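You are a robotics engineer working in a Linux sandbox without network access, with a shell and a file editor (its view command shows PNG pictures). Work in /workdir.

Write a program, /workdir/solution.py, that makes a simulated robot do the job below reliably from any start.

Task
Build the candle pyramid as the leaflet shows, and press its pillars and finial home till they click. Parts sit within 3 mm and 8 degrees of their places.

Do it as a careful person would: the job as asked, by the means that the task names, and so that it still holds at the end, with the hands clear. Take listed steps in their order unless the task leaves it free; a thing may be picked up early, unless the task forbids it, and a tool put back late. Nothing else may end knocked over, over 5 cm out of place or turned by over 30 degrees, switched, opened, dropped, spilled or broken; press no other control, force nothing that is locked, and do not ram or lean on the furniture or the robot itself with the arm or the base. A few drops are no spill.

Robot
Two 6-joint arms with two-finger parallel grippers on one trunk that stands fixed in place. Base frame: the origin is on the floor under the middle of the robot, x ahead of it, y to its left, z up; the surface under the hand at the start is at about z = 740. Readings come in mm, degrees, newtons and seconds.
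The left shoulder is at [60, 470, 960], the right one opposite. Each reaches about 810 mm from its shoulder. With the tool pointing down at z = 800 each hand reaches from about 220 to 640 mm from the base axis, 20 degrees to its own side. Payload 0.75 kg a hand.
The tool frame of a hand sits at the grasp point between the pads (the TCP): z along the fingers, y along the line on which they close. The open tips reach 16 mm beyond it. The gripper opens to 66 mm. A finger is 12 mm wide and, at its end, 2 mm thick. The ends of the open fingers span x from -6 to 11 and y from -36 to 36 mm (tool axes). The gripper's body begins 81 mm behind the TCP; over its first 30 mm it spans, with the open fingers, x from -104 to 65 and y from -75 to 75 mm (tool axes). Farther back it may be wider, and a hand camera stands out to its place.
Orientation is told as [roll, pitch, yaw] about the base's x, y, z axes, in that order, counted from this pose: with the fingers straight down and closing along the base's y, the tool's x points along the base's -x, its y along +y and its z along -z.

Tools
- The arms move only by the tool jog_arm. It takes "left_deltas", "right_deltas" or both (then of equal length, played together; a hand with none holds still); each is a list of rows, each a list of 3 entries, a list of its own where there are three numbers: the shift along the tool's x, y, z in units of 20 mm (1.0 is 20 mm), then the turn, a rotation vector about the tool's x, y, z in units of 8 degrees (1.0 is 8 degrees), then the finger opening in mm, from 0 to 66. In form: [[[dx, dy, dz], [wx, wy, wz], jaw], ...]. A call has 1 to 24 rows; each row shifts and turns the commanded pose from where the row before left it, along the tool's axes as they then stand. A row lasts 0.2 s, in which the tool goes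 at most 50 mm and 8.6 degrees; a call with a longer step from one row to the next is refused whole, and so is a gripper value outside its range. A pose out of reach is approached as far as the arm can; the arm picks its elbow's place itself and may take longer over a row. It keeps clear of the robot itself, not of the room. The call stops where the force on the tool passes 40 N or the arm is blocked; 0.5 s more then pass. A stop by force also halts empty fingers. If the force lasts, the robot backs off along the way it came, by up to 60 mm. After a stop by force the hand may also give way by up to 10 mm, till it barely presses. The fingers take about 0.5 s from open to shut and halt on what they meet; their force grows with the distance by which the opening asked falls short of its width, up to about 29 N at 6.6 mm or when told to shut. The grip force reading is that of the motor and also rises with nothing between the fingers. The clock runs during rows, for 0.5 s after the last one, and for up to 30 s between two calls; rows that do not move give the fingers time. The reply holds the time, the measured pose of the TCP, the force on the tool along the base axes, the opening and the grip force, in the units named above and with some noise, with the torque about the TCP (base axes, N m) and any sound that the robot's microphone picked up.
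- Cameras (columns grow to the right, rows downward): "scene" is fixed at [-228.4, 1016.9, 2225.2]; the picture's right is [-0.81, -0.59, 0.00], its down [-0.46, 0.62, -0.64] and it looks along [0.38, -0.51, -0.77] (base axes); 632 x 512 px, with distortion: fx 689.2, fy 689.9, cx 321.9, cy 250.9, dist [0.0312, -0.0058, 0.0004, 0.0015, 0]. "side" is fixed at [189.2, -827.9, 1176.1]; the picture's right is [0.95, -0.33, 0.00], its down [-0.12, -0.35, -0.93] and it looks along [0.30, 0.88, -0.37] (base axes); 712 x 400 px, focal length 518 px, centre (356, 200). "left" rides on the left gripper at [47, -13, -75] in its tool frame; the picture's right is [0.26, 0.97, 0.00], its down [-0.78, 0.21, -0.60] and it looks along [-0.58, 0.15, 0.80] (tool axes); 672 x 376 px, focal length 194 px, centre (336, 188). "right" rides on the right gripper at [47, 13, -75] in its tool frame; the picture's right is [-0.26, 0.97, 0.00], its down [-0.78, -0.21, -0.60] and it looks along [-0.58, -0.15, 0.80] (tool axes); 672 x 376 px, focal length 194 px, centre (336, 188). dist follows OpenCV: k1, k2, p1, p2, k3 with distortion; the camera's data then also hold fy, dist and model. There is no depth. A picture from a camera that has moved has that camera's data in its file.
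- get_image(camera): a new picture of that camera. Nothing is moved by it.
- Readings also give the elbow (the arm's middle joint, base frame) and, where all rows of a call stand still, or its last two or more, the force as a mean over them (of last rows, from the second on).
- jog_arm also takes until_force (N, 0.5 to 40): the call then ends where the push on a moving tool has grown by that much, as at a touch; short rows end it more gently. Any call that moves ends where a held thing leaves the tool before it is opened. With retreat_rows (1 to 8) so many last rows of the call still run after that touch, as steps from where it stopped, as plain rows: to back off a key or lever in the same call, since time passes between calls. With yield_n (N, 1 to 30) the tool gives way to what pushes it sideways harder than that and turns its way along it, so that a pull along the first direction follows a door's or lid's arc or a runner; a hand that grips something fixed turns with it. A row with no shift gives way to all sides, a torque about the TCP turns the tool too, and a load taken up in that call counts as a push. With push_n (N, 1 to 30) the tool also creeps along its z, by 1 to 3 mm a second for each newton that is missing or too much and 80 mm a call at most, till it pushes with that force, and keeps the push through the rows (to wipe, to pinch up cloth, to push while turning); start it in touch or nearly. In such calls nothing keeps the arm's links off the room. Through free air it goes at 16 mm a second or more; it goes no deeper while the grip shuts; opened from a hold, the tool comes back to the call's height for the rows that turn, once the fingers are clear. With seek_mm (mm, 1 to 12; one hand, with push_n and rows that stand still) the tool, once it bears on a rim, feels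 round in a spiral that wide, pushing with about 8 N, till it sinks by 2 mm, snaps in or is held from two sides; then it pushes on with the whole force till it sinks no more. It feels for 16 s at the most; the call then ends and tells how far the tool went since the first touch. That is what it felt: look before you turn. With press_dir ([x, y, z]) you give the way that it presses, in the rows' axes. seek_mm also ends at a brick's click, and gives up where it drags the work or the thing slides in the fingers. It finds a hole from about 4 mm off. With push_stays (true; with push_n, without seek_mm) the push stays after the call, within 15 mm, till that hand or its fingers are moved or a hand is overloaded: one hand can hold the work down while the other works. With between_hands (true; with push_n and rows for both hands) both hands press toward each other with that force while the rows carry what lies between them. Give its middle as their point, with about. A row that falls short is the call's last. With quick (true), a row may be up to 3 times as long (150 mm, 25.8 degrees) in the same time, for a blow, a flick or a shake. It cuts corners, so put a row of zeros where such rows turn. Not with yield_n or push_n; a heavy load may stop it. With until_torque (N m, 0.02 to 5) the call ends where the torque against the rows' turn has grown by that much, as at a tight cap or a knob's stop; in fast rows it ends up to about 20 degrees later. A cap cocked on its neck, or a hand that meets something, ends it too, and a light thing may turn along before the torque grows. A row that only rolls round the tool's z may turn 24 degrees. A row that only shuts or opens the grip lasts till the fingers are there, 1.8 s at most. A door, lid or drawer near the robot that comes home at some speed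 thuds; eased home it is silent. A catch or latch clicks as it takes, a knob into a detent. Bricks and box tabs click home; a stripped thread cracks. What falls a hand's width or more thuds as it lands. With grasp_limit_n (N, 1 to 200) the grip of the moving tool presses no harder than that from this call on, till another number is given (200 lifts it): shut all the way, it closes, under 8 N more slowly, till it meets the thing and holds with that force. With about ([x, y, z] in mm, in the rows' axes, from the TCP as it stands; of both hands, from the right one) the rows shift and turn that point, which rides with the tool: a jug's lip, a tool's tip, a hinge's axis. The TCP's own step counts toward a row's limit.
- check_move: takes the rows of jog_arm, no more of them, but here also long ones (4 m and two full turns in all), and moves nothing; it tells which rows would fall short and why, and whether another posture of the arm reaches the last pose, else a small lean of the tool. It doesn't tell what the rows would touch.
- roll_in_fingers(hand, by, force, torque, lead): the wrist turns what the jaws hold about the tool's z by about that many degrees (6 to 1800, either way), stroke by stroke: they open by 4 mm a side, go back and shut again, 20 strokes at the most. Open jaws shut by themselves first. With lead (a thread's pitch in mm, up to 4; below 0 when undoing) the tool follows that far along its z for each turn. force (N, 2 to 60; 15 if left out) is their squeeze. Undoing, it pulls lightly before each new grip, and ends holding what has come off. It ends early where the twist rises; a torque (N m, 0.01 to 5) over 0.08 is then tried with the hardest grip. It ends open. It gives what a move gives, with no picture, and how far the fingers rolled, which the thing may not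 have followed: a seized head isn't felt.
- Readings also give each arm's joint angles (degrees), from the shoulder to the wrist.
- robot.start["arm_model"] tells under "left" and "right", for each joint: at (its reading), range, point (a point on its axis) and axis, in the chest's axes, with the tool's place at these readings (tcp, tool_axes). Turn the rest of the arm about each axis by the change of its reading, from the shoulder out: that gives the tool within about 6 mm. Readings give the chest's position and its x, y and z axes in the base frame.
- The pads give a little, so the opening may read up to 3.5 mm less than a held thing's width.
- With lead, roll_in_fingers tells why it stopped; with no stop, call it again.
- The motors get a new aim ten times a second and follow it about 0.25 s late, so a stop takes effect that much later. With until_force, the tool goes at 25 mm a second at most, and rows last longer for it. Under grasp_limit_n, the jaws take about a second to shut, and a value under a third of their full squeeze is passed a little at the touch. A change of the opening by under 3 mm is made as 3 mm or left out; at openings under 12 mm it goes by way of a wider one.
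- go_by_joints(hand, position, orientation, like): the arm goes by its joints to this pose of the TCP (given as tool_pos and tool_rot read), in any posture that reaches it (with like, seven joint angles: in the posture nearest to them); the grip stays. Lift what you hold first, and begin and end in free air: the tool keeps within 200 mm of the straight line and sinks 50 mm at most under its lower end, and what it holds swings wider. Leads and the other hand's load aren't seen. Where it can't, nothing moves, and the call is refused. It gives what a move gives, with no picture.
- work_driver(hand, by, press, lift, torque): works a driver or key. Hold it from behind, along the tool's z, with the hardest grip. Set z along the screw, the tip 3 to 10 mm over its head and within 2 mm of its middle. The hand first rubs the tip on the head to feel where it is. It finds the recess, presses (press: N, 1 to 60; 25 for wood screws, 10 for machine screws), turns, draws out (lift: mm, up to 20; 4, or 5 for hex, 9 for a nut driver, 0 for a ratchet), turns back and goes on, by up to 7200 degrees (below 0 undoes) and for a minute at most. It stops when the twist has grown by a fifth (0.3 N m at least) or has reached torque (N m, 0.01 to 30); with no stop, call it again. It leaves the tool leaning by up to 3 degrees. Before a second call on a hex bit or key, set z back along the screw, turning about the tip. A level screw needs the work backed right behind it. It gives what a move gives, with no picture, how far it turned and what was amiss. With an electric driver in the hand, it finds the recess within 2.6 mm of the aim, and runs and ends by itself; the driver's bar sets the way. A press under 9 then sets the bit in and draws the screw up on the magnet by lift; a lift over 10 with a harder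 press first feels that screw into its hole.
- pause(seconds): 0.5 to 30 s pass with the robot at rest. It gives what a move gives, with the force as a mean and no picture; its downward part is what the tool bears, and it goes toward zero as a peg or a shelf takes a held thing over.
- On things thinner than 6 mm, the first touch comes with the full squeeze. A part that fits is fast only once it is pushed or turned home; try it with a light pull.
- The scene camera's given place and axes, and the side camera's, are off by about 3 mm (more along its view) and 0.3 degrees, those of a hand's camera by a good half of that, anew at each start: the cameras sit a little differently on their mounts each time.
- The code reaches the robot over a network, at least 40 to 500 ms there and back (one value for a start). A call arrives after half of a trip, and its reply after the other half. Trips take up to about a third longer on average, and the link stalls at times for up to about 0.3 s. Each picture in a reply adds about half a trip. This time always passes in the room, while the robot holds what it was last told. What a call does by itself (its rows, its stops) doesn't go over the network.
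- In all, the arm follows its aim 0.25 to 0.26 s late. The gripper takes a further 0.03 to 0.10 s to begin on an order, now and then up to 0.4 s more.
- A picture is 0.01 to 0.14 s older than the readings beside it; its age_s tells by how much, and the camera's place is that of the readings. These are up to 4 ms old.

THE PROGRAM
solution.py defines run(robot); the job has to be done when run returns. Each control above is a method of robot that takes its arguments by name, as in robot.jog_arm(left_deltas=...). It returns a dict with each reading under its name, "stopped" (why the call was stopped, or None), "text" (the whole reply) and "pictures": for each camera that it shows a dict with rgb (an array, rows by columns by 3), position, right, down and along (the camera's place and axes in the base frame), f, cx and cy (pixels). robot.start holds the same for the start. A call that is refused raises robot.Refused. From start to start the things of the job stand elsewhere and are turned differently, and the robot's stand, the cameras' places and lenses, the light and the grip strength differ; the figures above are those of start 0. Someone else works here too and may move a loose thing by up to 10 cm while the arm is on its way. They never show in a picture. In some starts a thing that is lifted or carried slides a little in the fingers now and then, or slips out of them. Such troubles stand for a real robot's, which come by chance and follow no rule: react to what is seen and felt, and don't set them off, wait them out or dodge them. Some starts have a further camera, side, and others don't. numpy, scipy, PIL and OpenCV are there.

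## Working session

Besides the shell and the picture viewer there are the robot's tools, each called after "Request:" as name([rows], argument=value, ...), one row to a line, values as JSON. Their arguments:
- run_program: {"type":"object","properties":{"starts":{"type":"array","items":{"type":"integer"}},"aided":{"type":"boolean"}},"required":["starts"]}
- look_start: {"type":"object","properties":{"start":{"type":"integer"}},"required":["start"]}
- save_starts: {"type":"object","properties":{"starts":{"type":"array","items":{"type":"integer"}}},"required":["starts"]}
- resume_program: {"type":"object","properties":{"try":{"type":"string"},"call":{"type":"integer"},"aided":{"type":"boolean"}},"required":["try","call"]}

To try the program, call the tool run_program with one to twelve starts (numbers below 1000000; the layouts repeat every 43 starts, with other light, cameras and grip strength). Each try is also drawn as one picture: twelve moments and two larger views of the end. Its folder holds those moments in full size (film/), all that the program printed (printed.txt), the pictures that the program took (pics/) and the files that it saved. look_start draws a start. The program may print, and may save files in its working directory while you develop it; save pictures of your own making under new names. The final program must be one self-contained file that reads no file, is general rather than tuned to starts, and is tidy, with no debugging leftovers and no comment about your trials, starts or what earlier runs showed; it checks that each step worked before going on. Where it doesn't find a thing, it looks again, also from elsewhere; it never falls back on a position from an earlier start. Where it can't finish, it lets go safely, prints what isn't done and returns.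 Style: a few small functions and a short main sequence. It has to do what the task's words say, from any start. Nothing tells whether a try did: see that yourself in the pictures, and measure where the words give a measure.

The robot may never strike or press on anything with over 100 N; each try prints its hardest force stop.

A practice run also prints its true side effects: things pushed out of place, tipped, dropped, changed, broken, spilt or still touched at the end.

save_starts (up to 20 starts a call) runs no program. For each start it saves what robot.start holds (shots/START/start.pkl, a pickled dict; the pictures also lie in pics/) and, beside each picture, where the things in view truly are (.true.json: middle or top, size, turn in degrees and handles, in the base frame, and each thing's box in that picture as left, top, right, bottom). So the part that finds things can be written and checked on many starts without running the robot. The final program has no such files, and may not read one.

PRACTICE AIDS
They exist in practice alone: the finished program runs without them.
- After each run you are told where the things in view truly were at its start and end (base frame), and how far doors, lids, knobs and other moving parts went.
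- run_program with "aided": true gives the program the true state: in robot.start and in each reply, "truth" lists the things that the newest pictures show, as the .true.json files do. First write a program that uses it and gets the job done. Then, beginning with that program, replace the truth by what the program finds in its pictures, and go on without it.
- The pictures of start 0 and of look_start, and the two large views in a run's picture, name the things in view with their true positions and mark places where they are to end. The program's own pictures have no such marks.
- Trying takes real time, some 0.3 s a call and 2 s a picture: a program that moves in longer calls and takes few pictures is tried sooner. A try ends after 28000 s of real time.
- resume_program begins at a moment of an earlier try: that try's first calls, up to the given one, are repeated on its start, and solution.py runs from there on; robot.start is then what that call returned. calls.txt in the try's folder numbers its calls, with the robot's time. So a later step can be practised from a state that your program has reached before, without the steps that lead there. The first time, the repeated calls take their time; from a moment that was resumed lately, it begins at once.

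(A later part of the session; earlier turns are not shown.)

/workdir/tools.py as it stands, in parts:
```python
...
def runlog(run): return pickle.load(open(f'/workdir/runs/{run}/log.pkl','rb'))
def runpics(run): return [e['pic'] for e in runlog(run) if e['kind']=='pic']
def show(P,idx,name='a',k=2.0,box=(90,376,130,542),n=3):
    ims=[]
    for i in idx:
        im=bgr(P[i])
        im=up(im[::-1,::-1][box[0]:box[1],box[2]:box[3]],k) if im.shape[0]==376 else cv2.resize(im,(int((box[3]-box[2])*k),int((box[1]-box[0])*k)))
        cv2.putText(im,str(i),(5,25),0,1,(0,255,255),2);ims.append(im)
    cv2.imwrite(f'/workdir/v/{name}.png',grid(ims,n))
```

View /workdir/v/b.png

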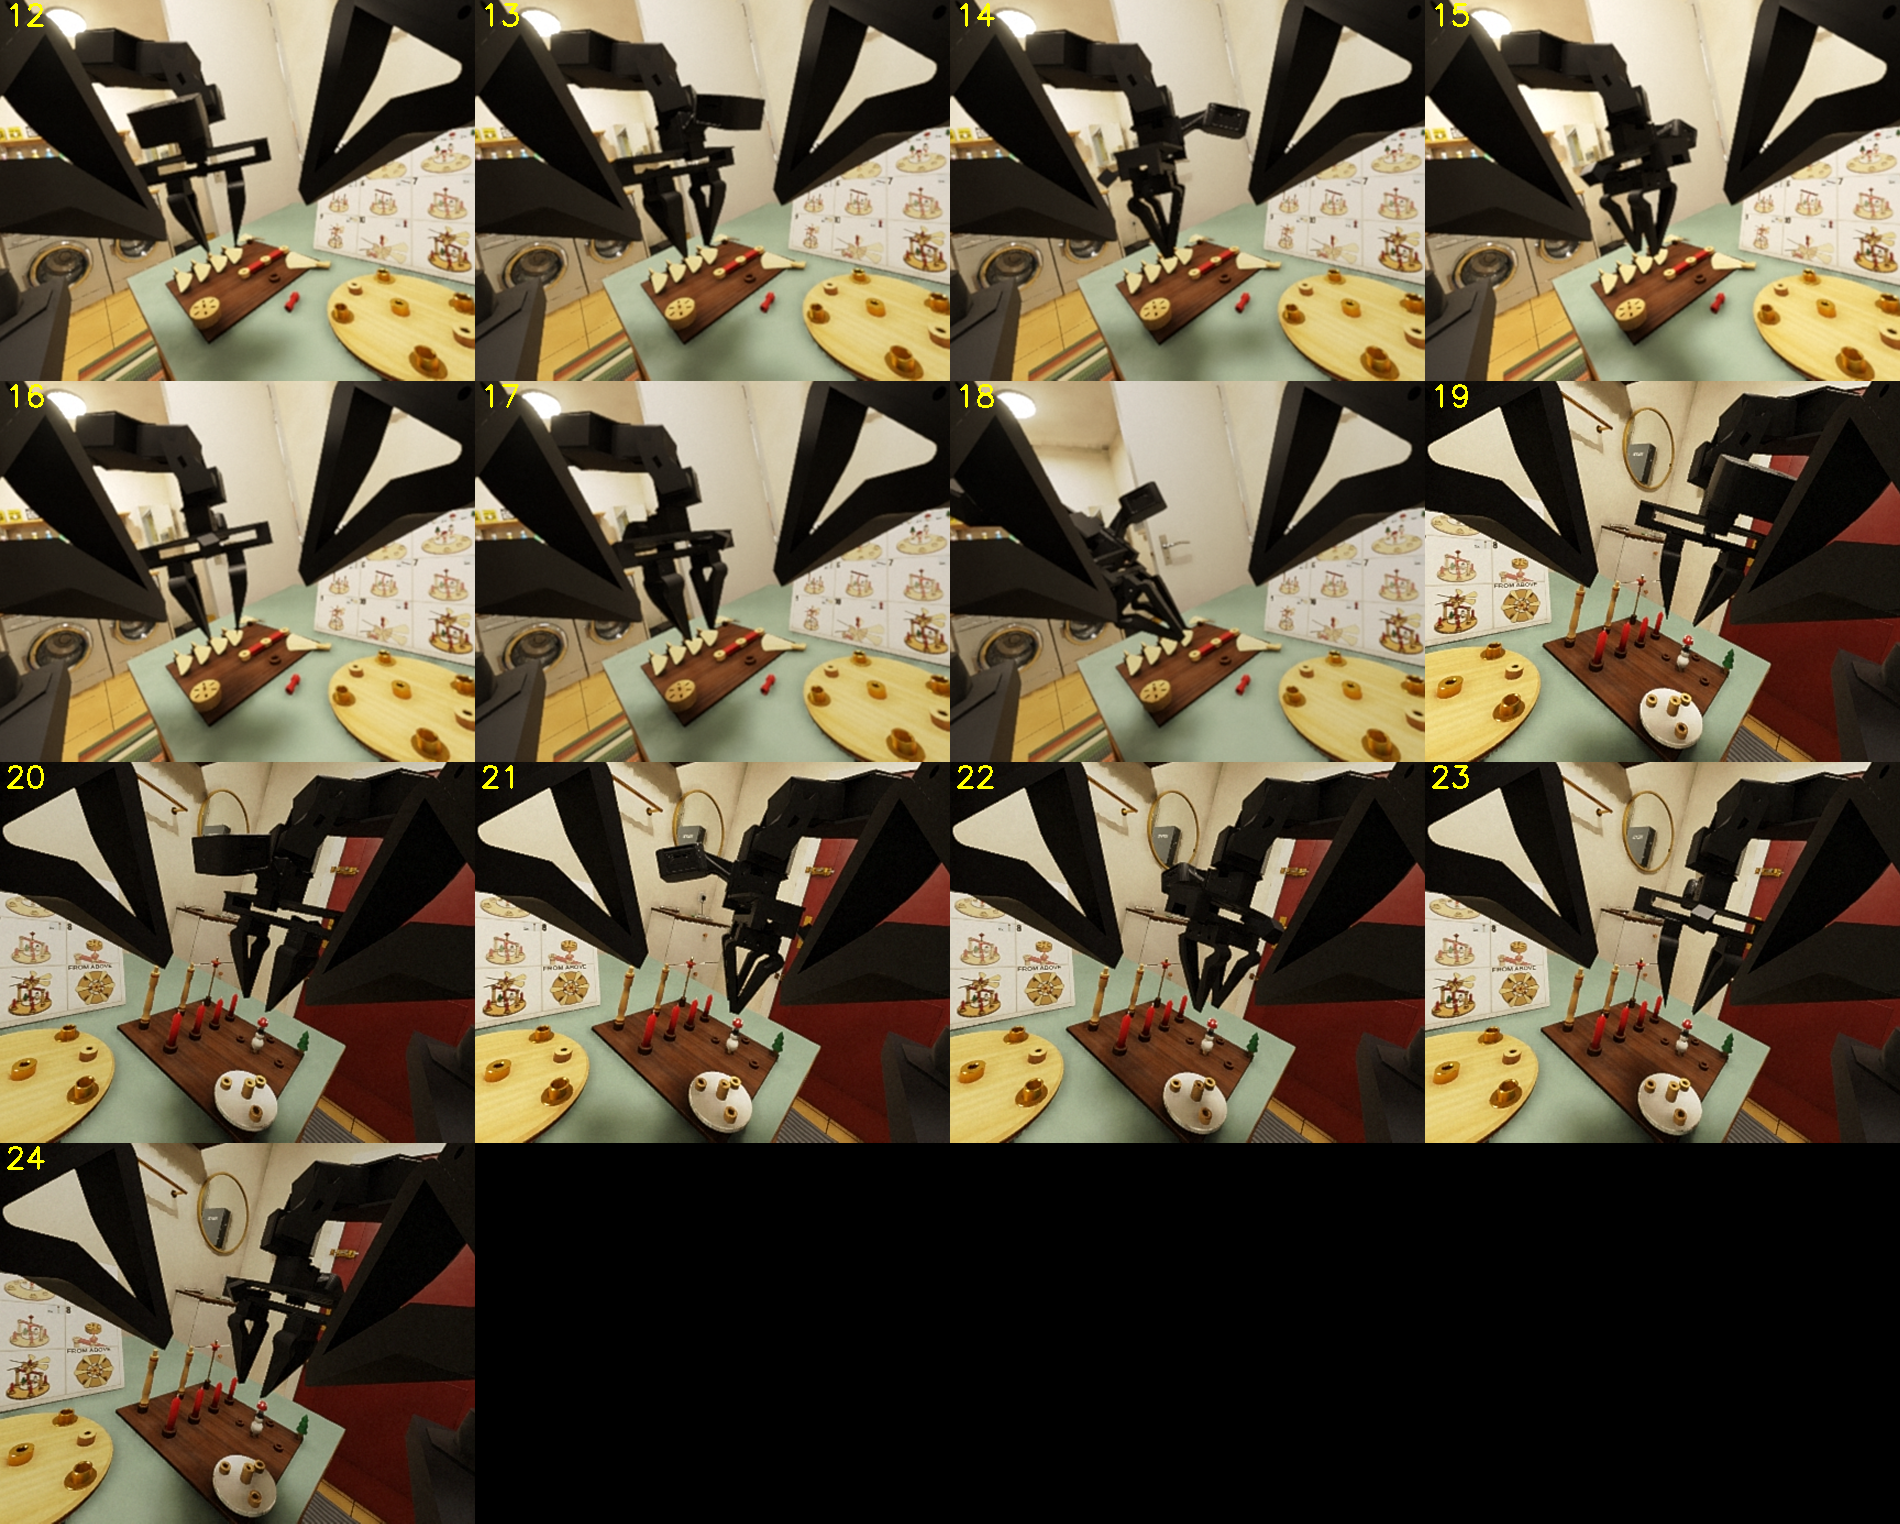

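```bash
cd /workdir; ls; cat kin.py; cat dev0.py; cat tools.py
```

```text
__pycache__
dev0.py
kin.py
pics
runs
shots
solution.py
start0
tools.py
v
import numpy as np
from scipy.spatial.transform import Rotation as Rot
R0=np.diag([-1.,1,-1])
SH={'left':np.array([60,470,960.]),'right':np.array([60,-470,960.])}
SG={'left':np.array([-1,1,1,-1,1,-1.]),'right':np.ones(6)}
L1=np.hypot(300,60);A1=np.degrees(np.arctan2(60,300));L2=300.;L3=199.7
RT=np.array([[0,0,1],[0,1,0],[-1,0,0.]])
def rx(a): c,s=np.cos(np.radians(a)),np.sin(np.radians(a)); return np.array([[1,0,0],[0,c,-s],[0,s,c]])
def ry(a): c,s=np.cos(np.radians(a)),np.sin(np.radians(a)); return np.array([[c,0,s],[0,1,0],[-s,0,c]])
def rz(a): c,s=np.cos(np.radians(a)),np.sin(np.radians(a)); return np.array([[c,-s,0],[s,c,0],[0,0,1]])
def joints(r,h): return np.array(r[h+'_joint angles'])[[0,1,3,4,5,6]]*SG[h]
def fk(h,q):
    A=rz(q[0]);e=SH[h]+A@ry(q[1]+A1)@[0,0,L1];B=A@ry(q[1]+q[2]-90);w=e+B[:,0]*L2
    R=B@rx(q[3])@ry(q[4])@rx(q[5])@RT
    return w+L3*R[:,2],R
def ik(h,p,R,near=None):
    w=p-L3*R[:,2]-SH[h];q1=np.degrees(np.arctan2(w[1],w[0]));r=np.hypot(w[0],w[1]);d=np.hypot(r,w[2])
    if d>L1+L2: return None
    a=np.degrees(np.arccos((L1**2+d*d-L2**2)/(2*L1*d)));b=np.degrees(np.arccos((L1**2+L2**2-d*d)/(2*L1*L2)))
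    up=np.degrees(np.arctan2(r,w[2]))-a;q2=up-A1;q3=180-b+A1
    M=(rz(q1)@ry(q2+q3-90)).T@R@RT.T
    q5=np.degrees(np.arccos(np.clip(M[0,0],-1,1)));q4=np.degrees(np.arctan2(M[1,0],-M[2,0]));q6=np.degrees(np.arctan2(M[0,1],M[0,2]))
    q=np.array([q1,q2,q3,q4,q5,q6])
    if near is not None:
        alt=np.array([q1,q2,q3,q4+180,-q5,q6+180])
        c=[x-360*np.round((x-near)/360) for x in (q,alt)]
        q=min(c,key=lambda x:np.abs(x-near).sum())
    return q
def Rrpy(r): return Rot.from_euler('xyz',r,degrees=True).as_matrix()@R0
def pose(r,h): return np.array(r[h+'_tool_pos']),Rrpy(r[h+'_tool_rot'])
import numpy as np, time, cv2, pickle, os, sys
from kin import *
def ori(head,tilt,roll=0):
    h,t=np.radians([head,tilt])
    z=np.array([np.sin(t)*np.cos(h),np.sin(t)*np.sin(h),-np.cos(t)]);y=np.array([-np.sin(h),np.cos(h),0])
    return np.c_[np.cross(y,z),y,z]@rz(roll)
def reach(h,p,R): return np.linalg.norm(np.array(p)-200*R[:,2]-SH[h])
def az(h,p): return np.degrees(np.arctan2(p[1]-SH[h][1],p[0]-SH[h][0]))
def nrows(p0,R_0,p1,R_1,step=45,rs=8.4):
    rv=Rot.from_matrix(R_0.T@R_1).as_rotvec()
    return int(max(1,np.ceil(np.linalg.norm(p1-p0)/step),np.ceil(np.degrees(np.linalg.norm(rv))/rs)))
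def rows(p0,R_0,p1,R_1,jaw,n):
    rv=Rot.from_matrix(R_0.T@R_1).as_rotvec()
    out=[];R=R_0
    for i in range(n):
        out.append([(R.T@(p1-p0)/n/20).tolist(),(np.degrees(rv)/n/8).tolist(),jaw])
        R=R@Rot.from_rotvec(rv/n).as_matrix()
    return out
class Dev:
    def __init__(s,robot):
        s.robot=robot;s.r=robot.start;s.cmd={h:pose(s.r,h) for h in SH};s.jaw={h:66 for h in SH};s.log=[];s.t0=time.time()
        s.out=open('out.txt','w');s.start=int(os.getcwd().split('start')[-1].split('_')[0]);s.np=0
    def pr(s,*a): print(*a,file=s.out,flush=True)
    def save(s): pickle.dump(s.log,open('log.pkl','wb'))
    def move(s,left=None,right=None,n=None,**kw):
        T={h:t for h,t in (('left',left),('right',right)) if t is not None}
        T={h:(np.array(t[0],float),t[1]) for h,t in T.items()}
        n=n or max(nrows(*s.cmd[h],*T[h]) for h in T)
        t=time.time()
        r=s.robot.jog_arm(**{h+'_deltas':rows(*s.cmd[h],*T[h],s.jaw[h],n) for h in T},**kw)
        s.r=r
        for h in T:
            s.cmd[h]=T[h]
            p,R=pose(r,h);q=joints(r,h);qc=ik(h,*T[h],q)
            s.pr('%5.1f %4.1fs'%(r['t'],time.time()-t),h[0],'cmd',np.round(T[h][0],1),'err',np.round(p-T[h][0],1),np.round(np.degrees(Rot.from_matrix(R@T[h][1].T).as_rotvec()),1),'qerr',None if qc is None else np.round(ik(h,p,R,q)-qc,2),'F',r[h+'_contact_force'],'w',r[h+'_width'],'reach %.0f'%reach(h,*T[h]),r['stopped'] or '',*[l for l in r['text'].split('\n') if not l.startswith(('left_','right_','chest','t:','left joints','right joints'))])
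        s.log.append(dict(kind='move',cmd=dict(s.cmd),r={k:v for k,v in r.items() if k!='pictures'}));s.save()
        return r
    def goto(s,h,p,R,it=1):
        p=np.array(p,float);s.move(**{h:(p,R)})
        for i in range(it):
            pm,Rm=pose(s.r,h)
            if np.linalg.norm(pm-p)<1.5: break
            s.move(**{h:(s.cmd[h][0]+p-pm,R@Rm.T@s.cmd[h][1])})
    def grip(s,h,w,n=3,**kw):
        s.jaw[h]=w;return s.move(**{h:s.cmd[h]},n=n,**kw)
    def pic(s,c):
        p=s.robot.get_image(camera=c)['pictures'][c]
        s.pr('pic',s.np,c);s.np+=1
        s.log.append(dict(kind='pic',cam=c,pic=p,cmd=dict(s.cmd),r={k:v for k,v in s.r.items() if k!='pictures'}));s.save()
        return p
    def jmove(s,T):
        Q={h:(ik(h,*s.cmd[h],joints(s.r,h)),ik(h,np.array(t[0],float),t[1])) for h,t in T.items()}
        for n in range(1,60):
            W={h:[fk(h,a+(b-a)*k/n) for k in range(n+1)] for h,(a,b) in Q.items()}
            if all(nrows(*w[k],*w[k+1])==1 for w in W.values() for k in range(n)): break
        Rw={h:[rows(*w[k],*w[k+1],s.jaw[h],1)[0] for k in range(n)] for h,w in W.items()}
        for k in range(0,n,24): r=s.robot.jog_arm(**{h+'_deltas':Rw[h][k:k+24] for h in T})
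        s.r=r
        for h in T: s.cmd[h]=W[h][-1]
        s.pr(r['t'],n,[np.round(pose(r,h)[0]-s.cmd[h][0],1) for h in T],*[l for l in r['text'].split('\n') if not l.startswith(('left_','right_','chest','t:','left joints','right joints'))])
        s.log.append(dict(kind='move',path=W,cmd=dict(s.cmd),r={k:v for k,v in r.items() if k!='pictures'}));s.save()
import cv2, numpy as np, pickle, json, sys
def load(s): return pickle.load(open(f'/workdir/shots/{s}/start.pkl','rb'))
def bgr(p): return np.ascontiguousarray(p['rgb'][:,:,::-1])
def up(im,k,inter=cv2.INTER_CUBIC): return cv2.resize(im,None,fx=k,fy=k,interpolation=inter)
def grid(ims,n):
    h=max(i.shape[0] for i in ims); w=max(i.shape[1] for i in ims)
    rows=(len(ims)+n-1)//n
    G=np.zeros((rows*h,n*w,3),np.uint8)
    for k,i in enumerate(ims):
        if i.ndim==2: i=cv2.cvtColor(i,cv2.COLOR_GRAY2BGR)
        G[k//n*h:k//n*h+i.shape[0],k%n*w:k%n*w+i.shape[1]]=i
    return G
def truth(s): return json.load(open(f'/workdir/shots/{s%43}/pics/000_scene.true.json'))['things']
def proj(p,X):
    X=np.asarray(X,float)-p['position'];z=X@p['along'];x=X@p['right']/z;y=X@p['down']/z
    if 'dist' in p:
        k1,k2,p1,p2,k3=p['dist'];r=x*x+y*y;g=1+k1*r+k2*r*r+k3*r**3
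        x,y=x*g+2*p1*x*y+p2*(r+2*x*x),y*g+p1*(r+2*y*y)+2*p2*x*y
    return np.stack([p['cx']+p['f']*x,p['cy']+p.get('fy',p['f'])*y],-1)
def ortho(p,o,yaw,z,xr,yr,res):
    c,s=np.cos(np.radians(yaw)),np.sin(np.radians(yaw))
    a,b=np.meshgrid(np.arange(xr[1],xr[0],-res),np.arange(yr[1],yr[0],-res),indexing='ij')
    X=np.stack([o[0]+c*a-s*b,o[1]+s*a+c*b,0*a+z],-1);uv=proj(p,X).astype('f4')
    return cv2.remap(bgr(p),uv[...,0],uv[...,1],cv2.INTER_CUBIC)
def runlog(run): return pickle.load(open(f'/workdir/runs/{run}/log.pkl','rb'))
def runpics(run): return [e['pic'] for e in runlog(run) if e['kind']=='pic']
def show(P,idx,name='a',k=2.0,box=(90,376,130,542),n=3):
    ims=[]
    for i in idx:
        im=bgr(P[i])
        im=up(im[::-1,::-1][box[0]:box[1],box[2]:box[3]],k) if im.shape[0]==376 else cv2.resize(im,(int((box[3]-box[2])*k),int((box[1]-box[0])*k)))
        cv2.putText(im,str(i),(5,25),0,1,(0,255,255),2);ims.append(im)
    cv2.imwrite(f'/workdir/v/{name}.png',grid(ims,n))
```

```bash
cd /workdir; cat solution.py; ls runs; ls runs/008_start3; ls shots/0; cat shots/0/*.true.json | head -c 3000
```

```text
import sys; sys.path.insert(0,'/workdir')
from dev0 import *
def run(robot):
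    D=Dev(robot);rng=np.random.default_rng(D.start)
    if D.start%43==0:
        D.jmove(dict(left=((420,400,1000),ori(10,60)),right=((420,-400,1000),ori(-10,60))))
        for w in (66,50,35,22,10,0):
            D.jaw=dict(left=w,right=w);D.move(left=D.cmd['left'],right=D.cmd['right'],n=4);D.pic('left');D.pic('right')
        D.jaw=dict(left=30,right=66)
        for h,t in ((-130,0),(-85,0),(-40,0),(5,0),(50,0),(95,0),(-40,40)):
            D.jmove(dict(left=((370,130,930),ori(h,t)),right=((310,-10,1000),ori(65,50))));D.pic('right')
        D.jaw=dict(left=66,right=30)
        for h,t in ((130,0),(85,0),(40,0),(-5,0),(-50,0),(-95,0)):
            D.jmove(dict(right=((370,-100,930),ori(h,t)),left=((310,30,1000),ori(-65,50))));D.pic('left')
        return
    def rnd(h):
        while 1:
            sg=1 if h=='left' else -1
            p=np.array([rng.uniform(330,560),sg*rng.uniform(110,400),rng.uniform(830,920) if h=='left' else rng.uniform(860,950)])
            if h=='right' and p[0]>420: p[2]=max(p[2],925)
            R=ori(az(h,p)+rng.uniform(-70,70),rng.uniform(0,35));q=ik(h,p,R)
            if q is not None and q[4]>20 and reach(h,p,R)<575 and q[2]<140: return p,R
    D.pic('left');D.pic('right')
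    for i in range(14):
        D.jmove({h:rnd(h) for h in SH});D.pic('left');D.pic('right')
        for k in range(4):
            T={h:(D.cmd[h][0]+rng.normal(size=3)*[6,6,9],Rot.from_rotvec(rng.normal(size=3)*0.015).as_matrix()@D.cmd[h][1]) for h in SH}
            D.move(**T,n=int(rng.integers(1,4)))
            if k%2 or i<3: D.pic('left');D.pic('right')
    D.pr('real',time.time()-D.t0)
004_start0
005_start0
006_start0
006_start43
006_start86
007_start0
007_start129
007_start172
007_start215
007_start43
007_start86
008_start0
008_start13
008_start24
008_start3
008_start33
008_start8
calls.txt
film
film.png
log.pkl
out.txt
pics
printed.txt
solution.py
pics
start.pklcat: 'shots/0/*.true.json': No such file or directory
```

```bash
cd /workdir; ls shots/0/pics; cat shots/0/pics/000_scene.true.json | head -c 5000; ls v
```

```text
000_left.json
000_left.png
000_left.true.json
000_right.json
000_right.png
000_right.true.json
000_scene.json
000_scene.png
000_scene.true.json
000_side.json
000_side.png
000_side.true.json
{"time_s": 0.0, "things": [{"name": "pyramid base", "centre": [573.0, 42.0, 755.0], "size": [196.0, 196.0, 31.0], "yaw": -97.0, "tilt": 0, "foot_top_z": [740.0, 771.0], "box": [262, 211, 329, 267]}, {"name": "turntable", "centre": [372.0, -150.0, 769.0], "size": [88.0, 88.0, 42.0], "yaw": -159.0, "tilt": 0, "foot_top_z": [748.0, 790.0], "box": [379, 213, 410, 238]}, {"name": "wooden fir", "centre": [365.0, -357.0, 776.0], "size": [24.0, 24.0, 57.0], "yaw": 69.0, "tilt": 0, "foot_top_z": [748.0, 805.0], "box": [430, 175, 439, 190]}, {"name": "toadstool", "centre": [455.0, -331.0, 770.0], "size": [25.0, 25.0, 45.0], "yaw": 171.0, "tilt": 0, "foot_top_z": [748.0, 793.0]}, {"name": "snowman", "centre": [429.0, -274.0, 774.0], "size": [22.0, 22.0, 52.0], "yaw":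 49.0, "tilt": 0, "foot_top_z": [748.0, 800.0], "box": [397, 184, 404, 196]}, {"name": "pyramid candle", "centre": [524.0, -136.0, 782.0], "size": [14.0, 14.0, 69.0], "yaw": -86.0, "tilt": 0, "foot_top_z": [748.0, 817.0], "box": [346, 191, 350, 205]}, {"name": "pyramid candle", "centre": [529.0, -198.0, 782.0], "size": [14.0, 14.0, 69.0], "yaw": -86.0, "tilt": 0, "foot_top_z": [748.0, 817.0], "box": [356, 178, 361, 195]}, {"name": "pyramid candle", "centre": [534.0, -260.0, 782.0], "size": [14.0, 14.0, 69.0], "yaw": -86.0, "tilt": 0, "foot_top_z": [748.0, 817.0], "box": [366, 165, 372, 183]}, {"name": "pyramid candle", "centre": [538.0, -322.0, 782.0], "size": [14.0, 14.0, 69.0], "yaw": -86.0, "tilt": 0, "foot_top_z": [748.0, 817.0], "box": [377, 155, 382, 171]}, {"name": "brass spindle", "centre": [621.0, -319.0, 817.0], "size": [28.0, 28.0, 137.0], "yaw": -86.0, "tilt": 2, "foot_top_z": [748.0, 886.0], "box": [352, 126, 362, 157]}, {"name": "yoke", "centre": [571.0, 318.0, 761.0], "size": [156.0, 24.0, 10.0], "yaw": -2.0, "tilt": 0, "foot_top_z": [756.0, 766.0], "box": [209, 284, 257, 320]}, {"name": "rotor hub", "centre": [385.0, 286.0, 762.0], "size": [54.0, 54.0, 28.0], "yaw": -110.0, "tilt": 0, "foot_top_z": [748.0, 776.0], "box": [286, 319, 308, 341]}, {"name": "vane", "centre": [396.0, 431.0, 766.0], "size": [95.0, 32.0, 40.0], "yaw": -92.0, "tilt": 2, "foot_top_z": [745.0, 788.0], "box": [243, 348, 273, 382]}, {"name": "vane", "centre": [444.0, 429.0, 766.0], "size": [95.0, 32.0, 40.0], "yaw": -92.0, "tilt": 2, "foot_top_z": [745.0, 788.0], "box": [227, 337, 258, 370]}, {"name": "vane", "centre": [492.0, 427.0, 766.0], "size": [95.0, 32.0, 40.0], "yaw": -92.0, "tilt": 2, "foot_top_z": [745.0, 788.0], "box": [213, 328, 244, 360]}, {"name": "vane", "centre": [540.0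, 425.0, 766.0], "size": [95.0, 32.0, 40.0], "yaw": -92.0, "tilt": 2, "foot_top_z": [745.0, 788.0], "box": [200, 317, 230, 349]}]}a.png
b.png
g0.png
g1.png
g2.png
g3.png
```

View /workdir/start0/pics/000_side.png

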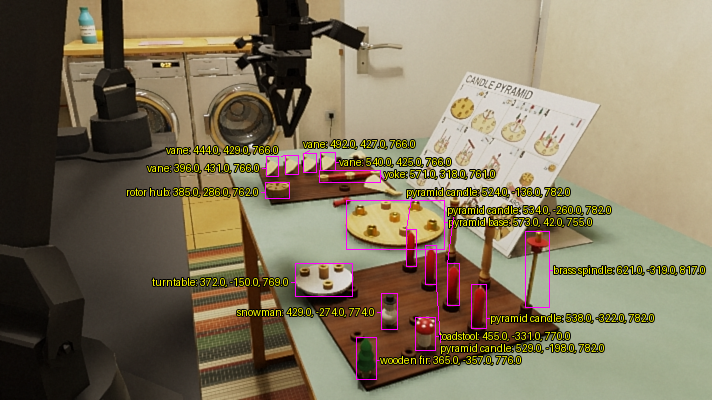

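```bash
cd /workdir; python -c "
from tools import *
for r in ['006_start0','006_start43','006_start86','007_start43','007_start215','007_start172','007_start129','007_start86']:
    L=runlog(r);print(r,[(i,e['cam']) for i,e in enumerate([e for e in L if e['kind']=='pic'])])
P=runpics('006_start0');show(P,range(0,min(9,len(P))),'a',k=0.95,box=(0,376,0,672))
"
```

```text
006_start0 [(0, 'left'), (1, 'right'), (2, 'left'), (3, 'right'), (4, 'left'), (5, 'right'), (6, 'left'), (7, 'right'), (8, 'left'), (9, 'right'), (10, 'left'), (11, 'right'), (12, 'left'), (13, 'right'), (14, 'left'), (15, 'right'), (16, 'left'), (17, 'right'), (18, 'left'), (19, 'right'), (20, 'left'), (21, 'right'), (22, 'left'), (23, 'right'), (24, 'left'), (25, 'right'), (26, 'left'), (27, 'right'), (28, 'left'), (29, 'right'), (30, 'left')]
006_start43 [(0, 'left'), (1, 'right'), (2, 'left'), (3, 'right'), (4, 'left'), (5, 'right'), (6, 'left'), (7, 'right'), (8, 'left'), (9, 'right'), (10, 'left'), (11, 'right'), (12, 'left'), (13, 'right'), (14, 'left'), (15, 'right'), (16, 'left'), (17, 'right'), (18, 'left'), (19, 'right'), (20, 'left'), (21, 'right'), (22, 'left'), (23, 'right'), (24, 'left'), (25, 'right'), (26, 'left'), (27, 'right'), (28, 'left'), (29, 'right'), (30, 'left')]
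006_start86 [(0, 'left'), (1, 'right'), (2, 'left'), (3, 'right'), (4, 'left'), (5, 'right'), (6, 'left'), (7, 'right'), (8, 'left'), (9, 'right'), (10, 'left'), (11, 'right'), (12, 'left'), (13, 'right'), (14, 'left'), (15, 'right'), (16, 'left'), (17, 'right'), (18, 'left'), (19, 'right'), (20, 'left'), (21, 'right'), (22, 'left'), (23, 'right'), (24, 'left'), (25, 'right'), (26, 'left'), (27, 'right'), (28, 'left'), (29, 'right'), (30, 'left')]
007_start43 [(0, 'left'), (1, 'left'), (2, 'left'), (3, 'left'), (4, 'left'), (5, 'left'), (6, 'left'), (7, 'left'), (8, 'left'), (9, 'left'), (10, 'left'), (11, 'left')]
007_start215 [(0, 'right'), (1, 'right'), (2, 'right'), (3, 'left'), (4, 'right'), (5, 'right'), (6, 'right'), (7, 'left'), (8, 'right'), (9, 'right'), (10, 'right'), (11, 'left'), (12, 'right'), (13, 'right'), (14, 'right'), (15, 'left')]
007_start172 [(0, 'right'), (1, 'right'), (2, 'right'), (3, 'right'), (4, 'right'), (5, 'right'), (6, 'right'), (7, 'right'), (8, 'right'), (9, 'right')]
007_start129 [(0, 'left'), (1, 'left'), (2, 'left'), (3, 'left'), (4, 'left'), (5, 'right'), (6, 'left'), (7, 'right'), (8, 'right'), (9, 'right'), (10, 'right'), (11, 'right'), (12, 'right'), (13, 'left')]
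007_start86 [(0, 'left'), (1, 'left'), (2, 'side'), (3, 'left'), (4, 'left'), (5, 'left'), (6, 'side'), (7, 'left'), (8, 'side'), (9, 'left')]
```

```bash
cd /workdir; python -c "
from tools import *
P=runpics('006_start43');show(P,range(0,16),'a',k=0.72,box=(0,376,0,672),n=4)
show(P,range(16,31),'b',k=0.72,box=(0,376,0,672),n=4)
P=runpics('006_start86');show(P,range(0,16),'c',k=0.72,box=(0,376,0,672),n=4)
show(P,range(16,31),'d',k=0.72,box=(0,376,0,672),n=4)
"
```

```text
(no output)
```

View /workdir/v/a.png

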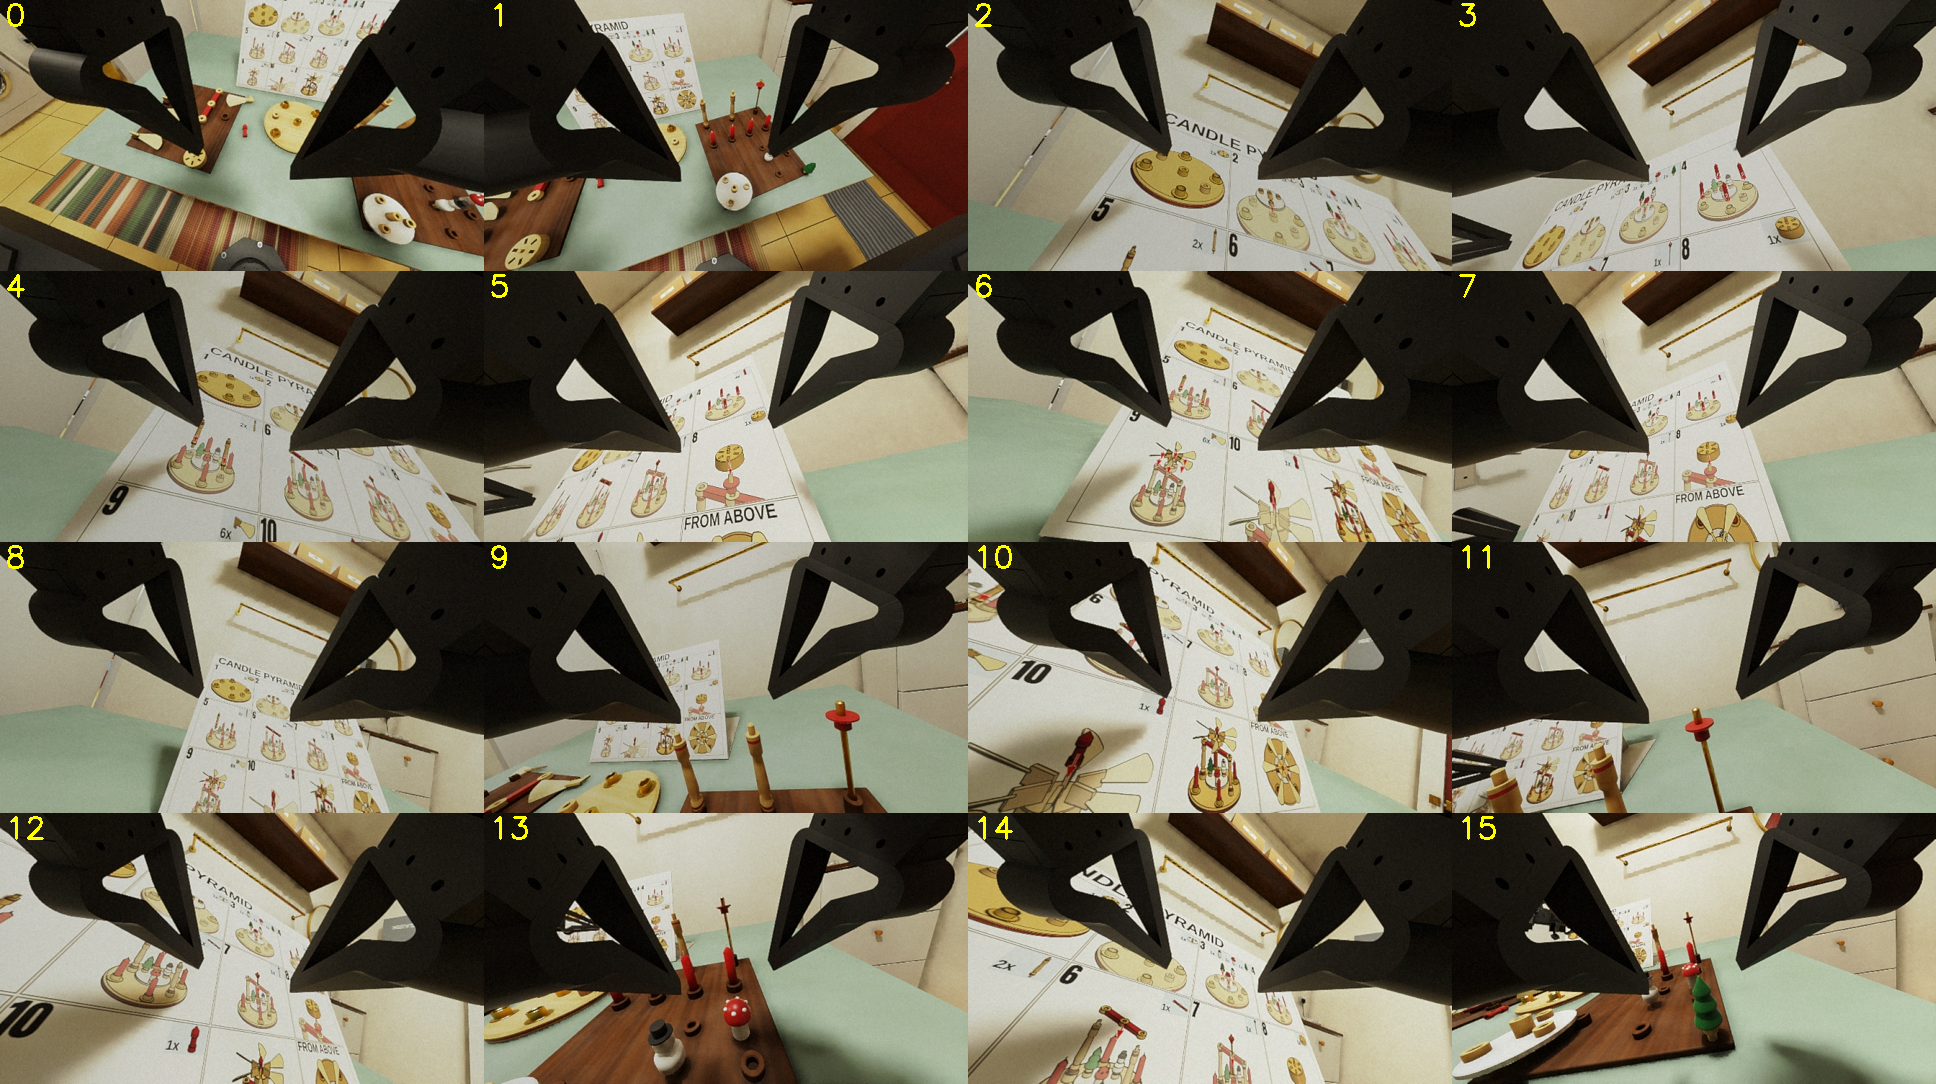

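View /workdir/v/b.png

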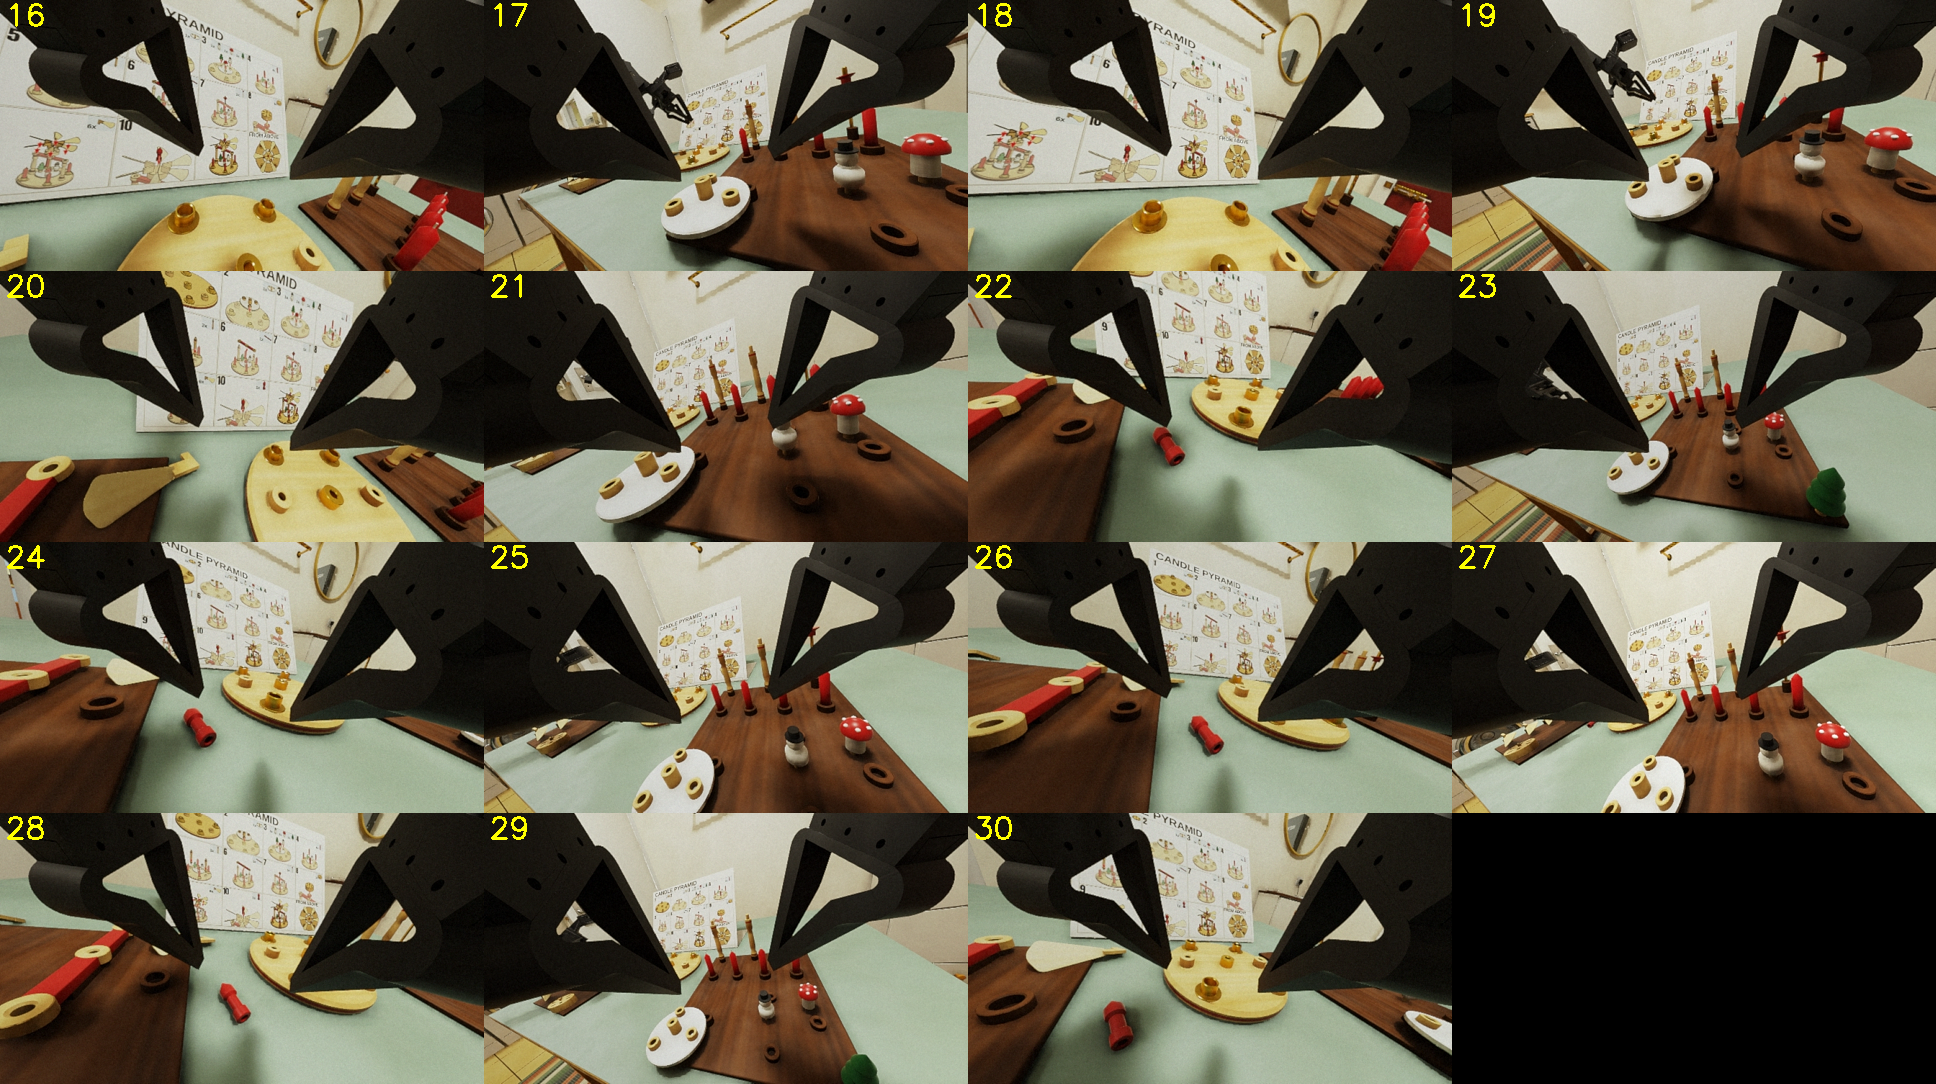

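```bash
cd /workdir; python -c "
from tools import *
P=runpics('007_start215');show(P,range(0,16),'a',k=1.15,box=(90,376,130,542),n=4)
P=runpics('007_start43');show(P,range(0,12),'b',k=1.15,box=(90,376,130,542),n=4)
"
```

```text
(no output)
```

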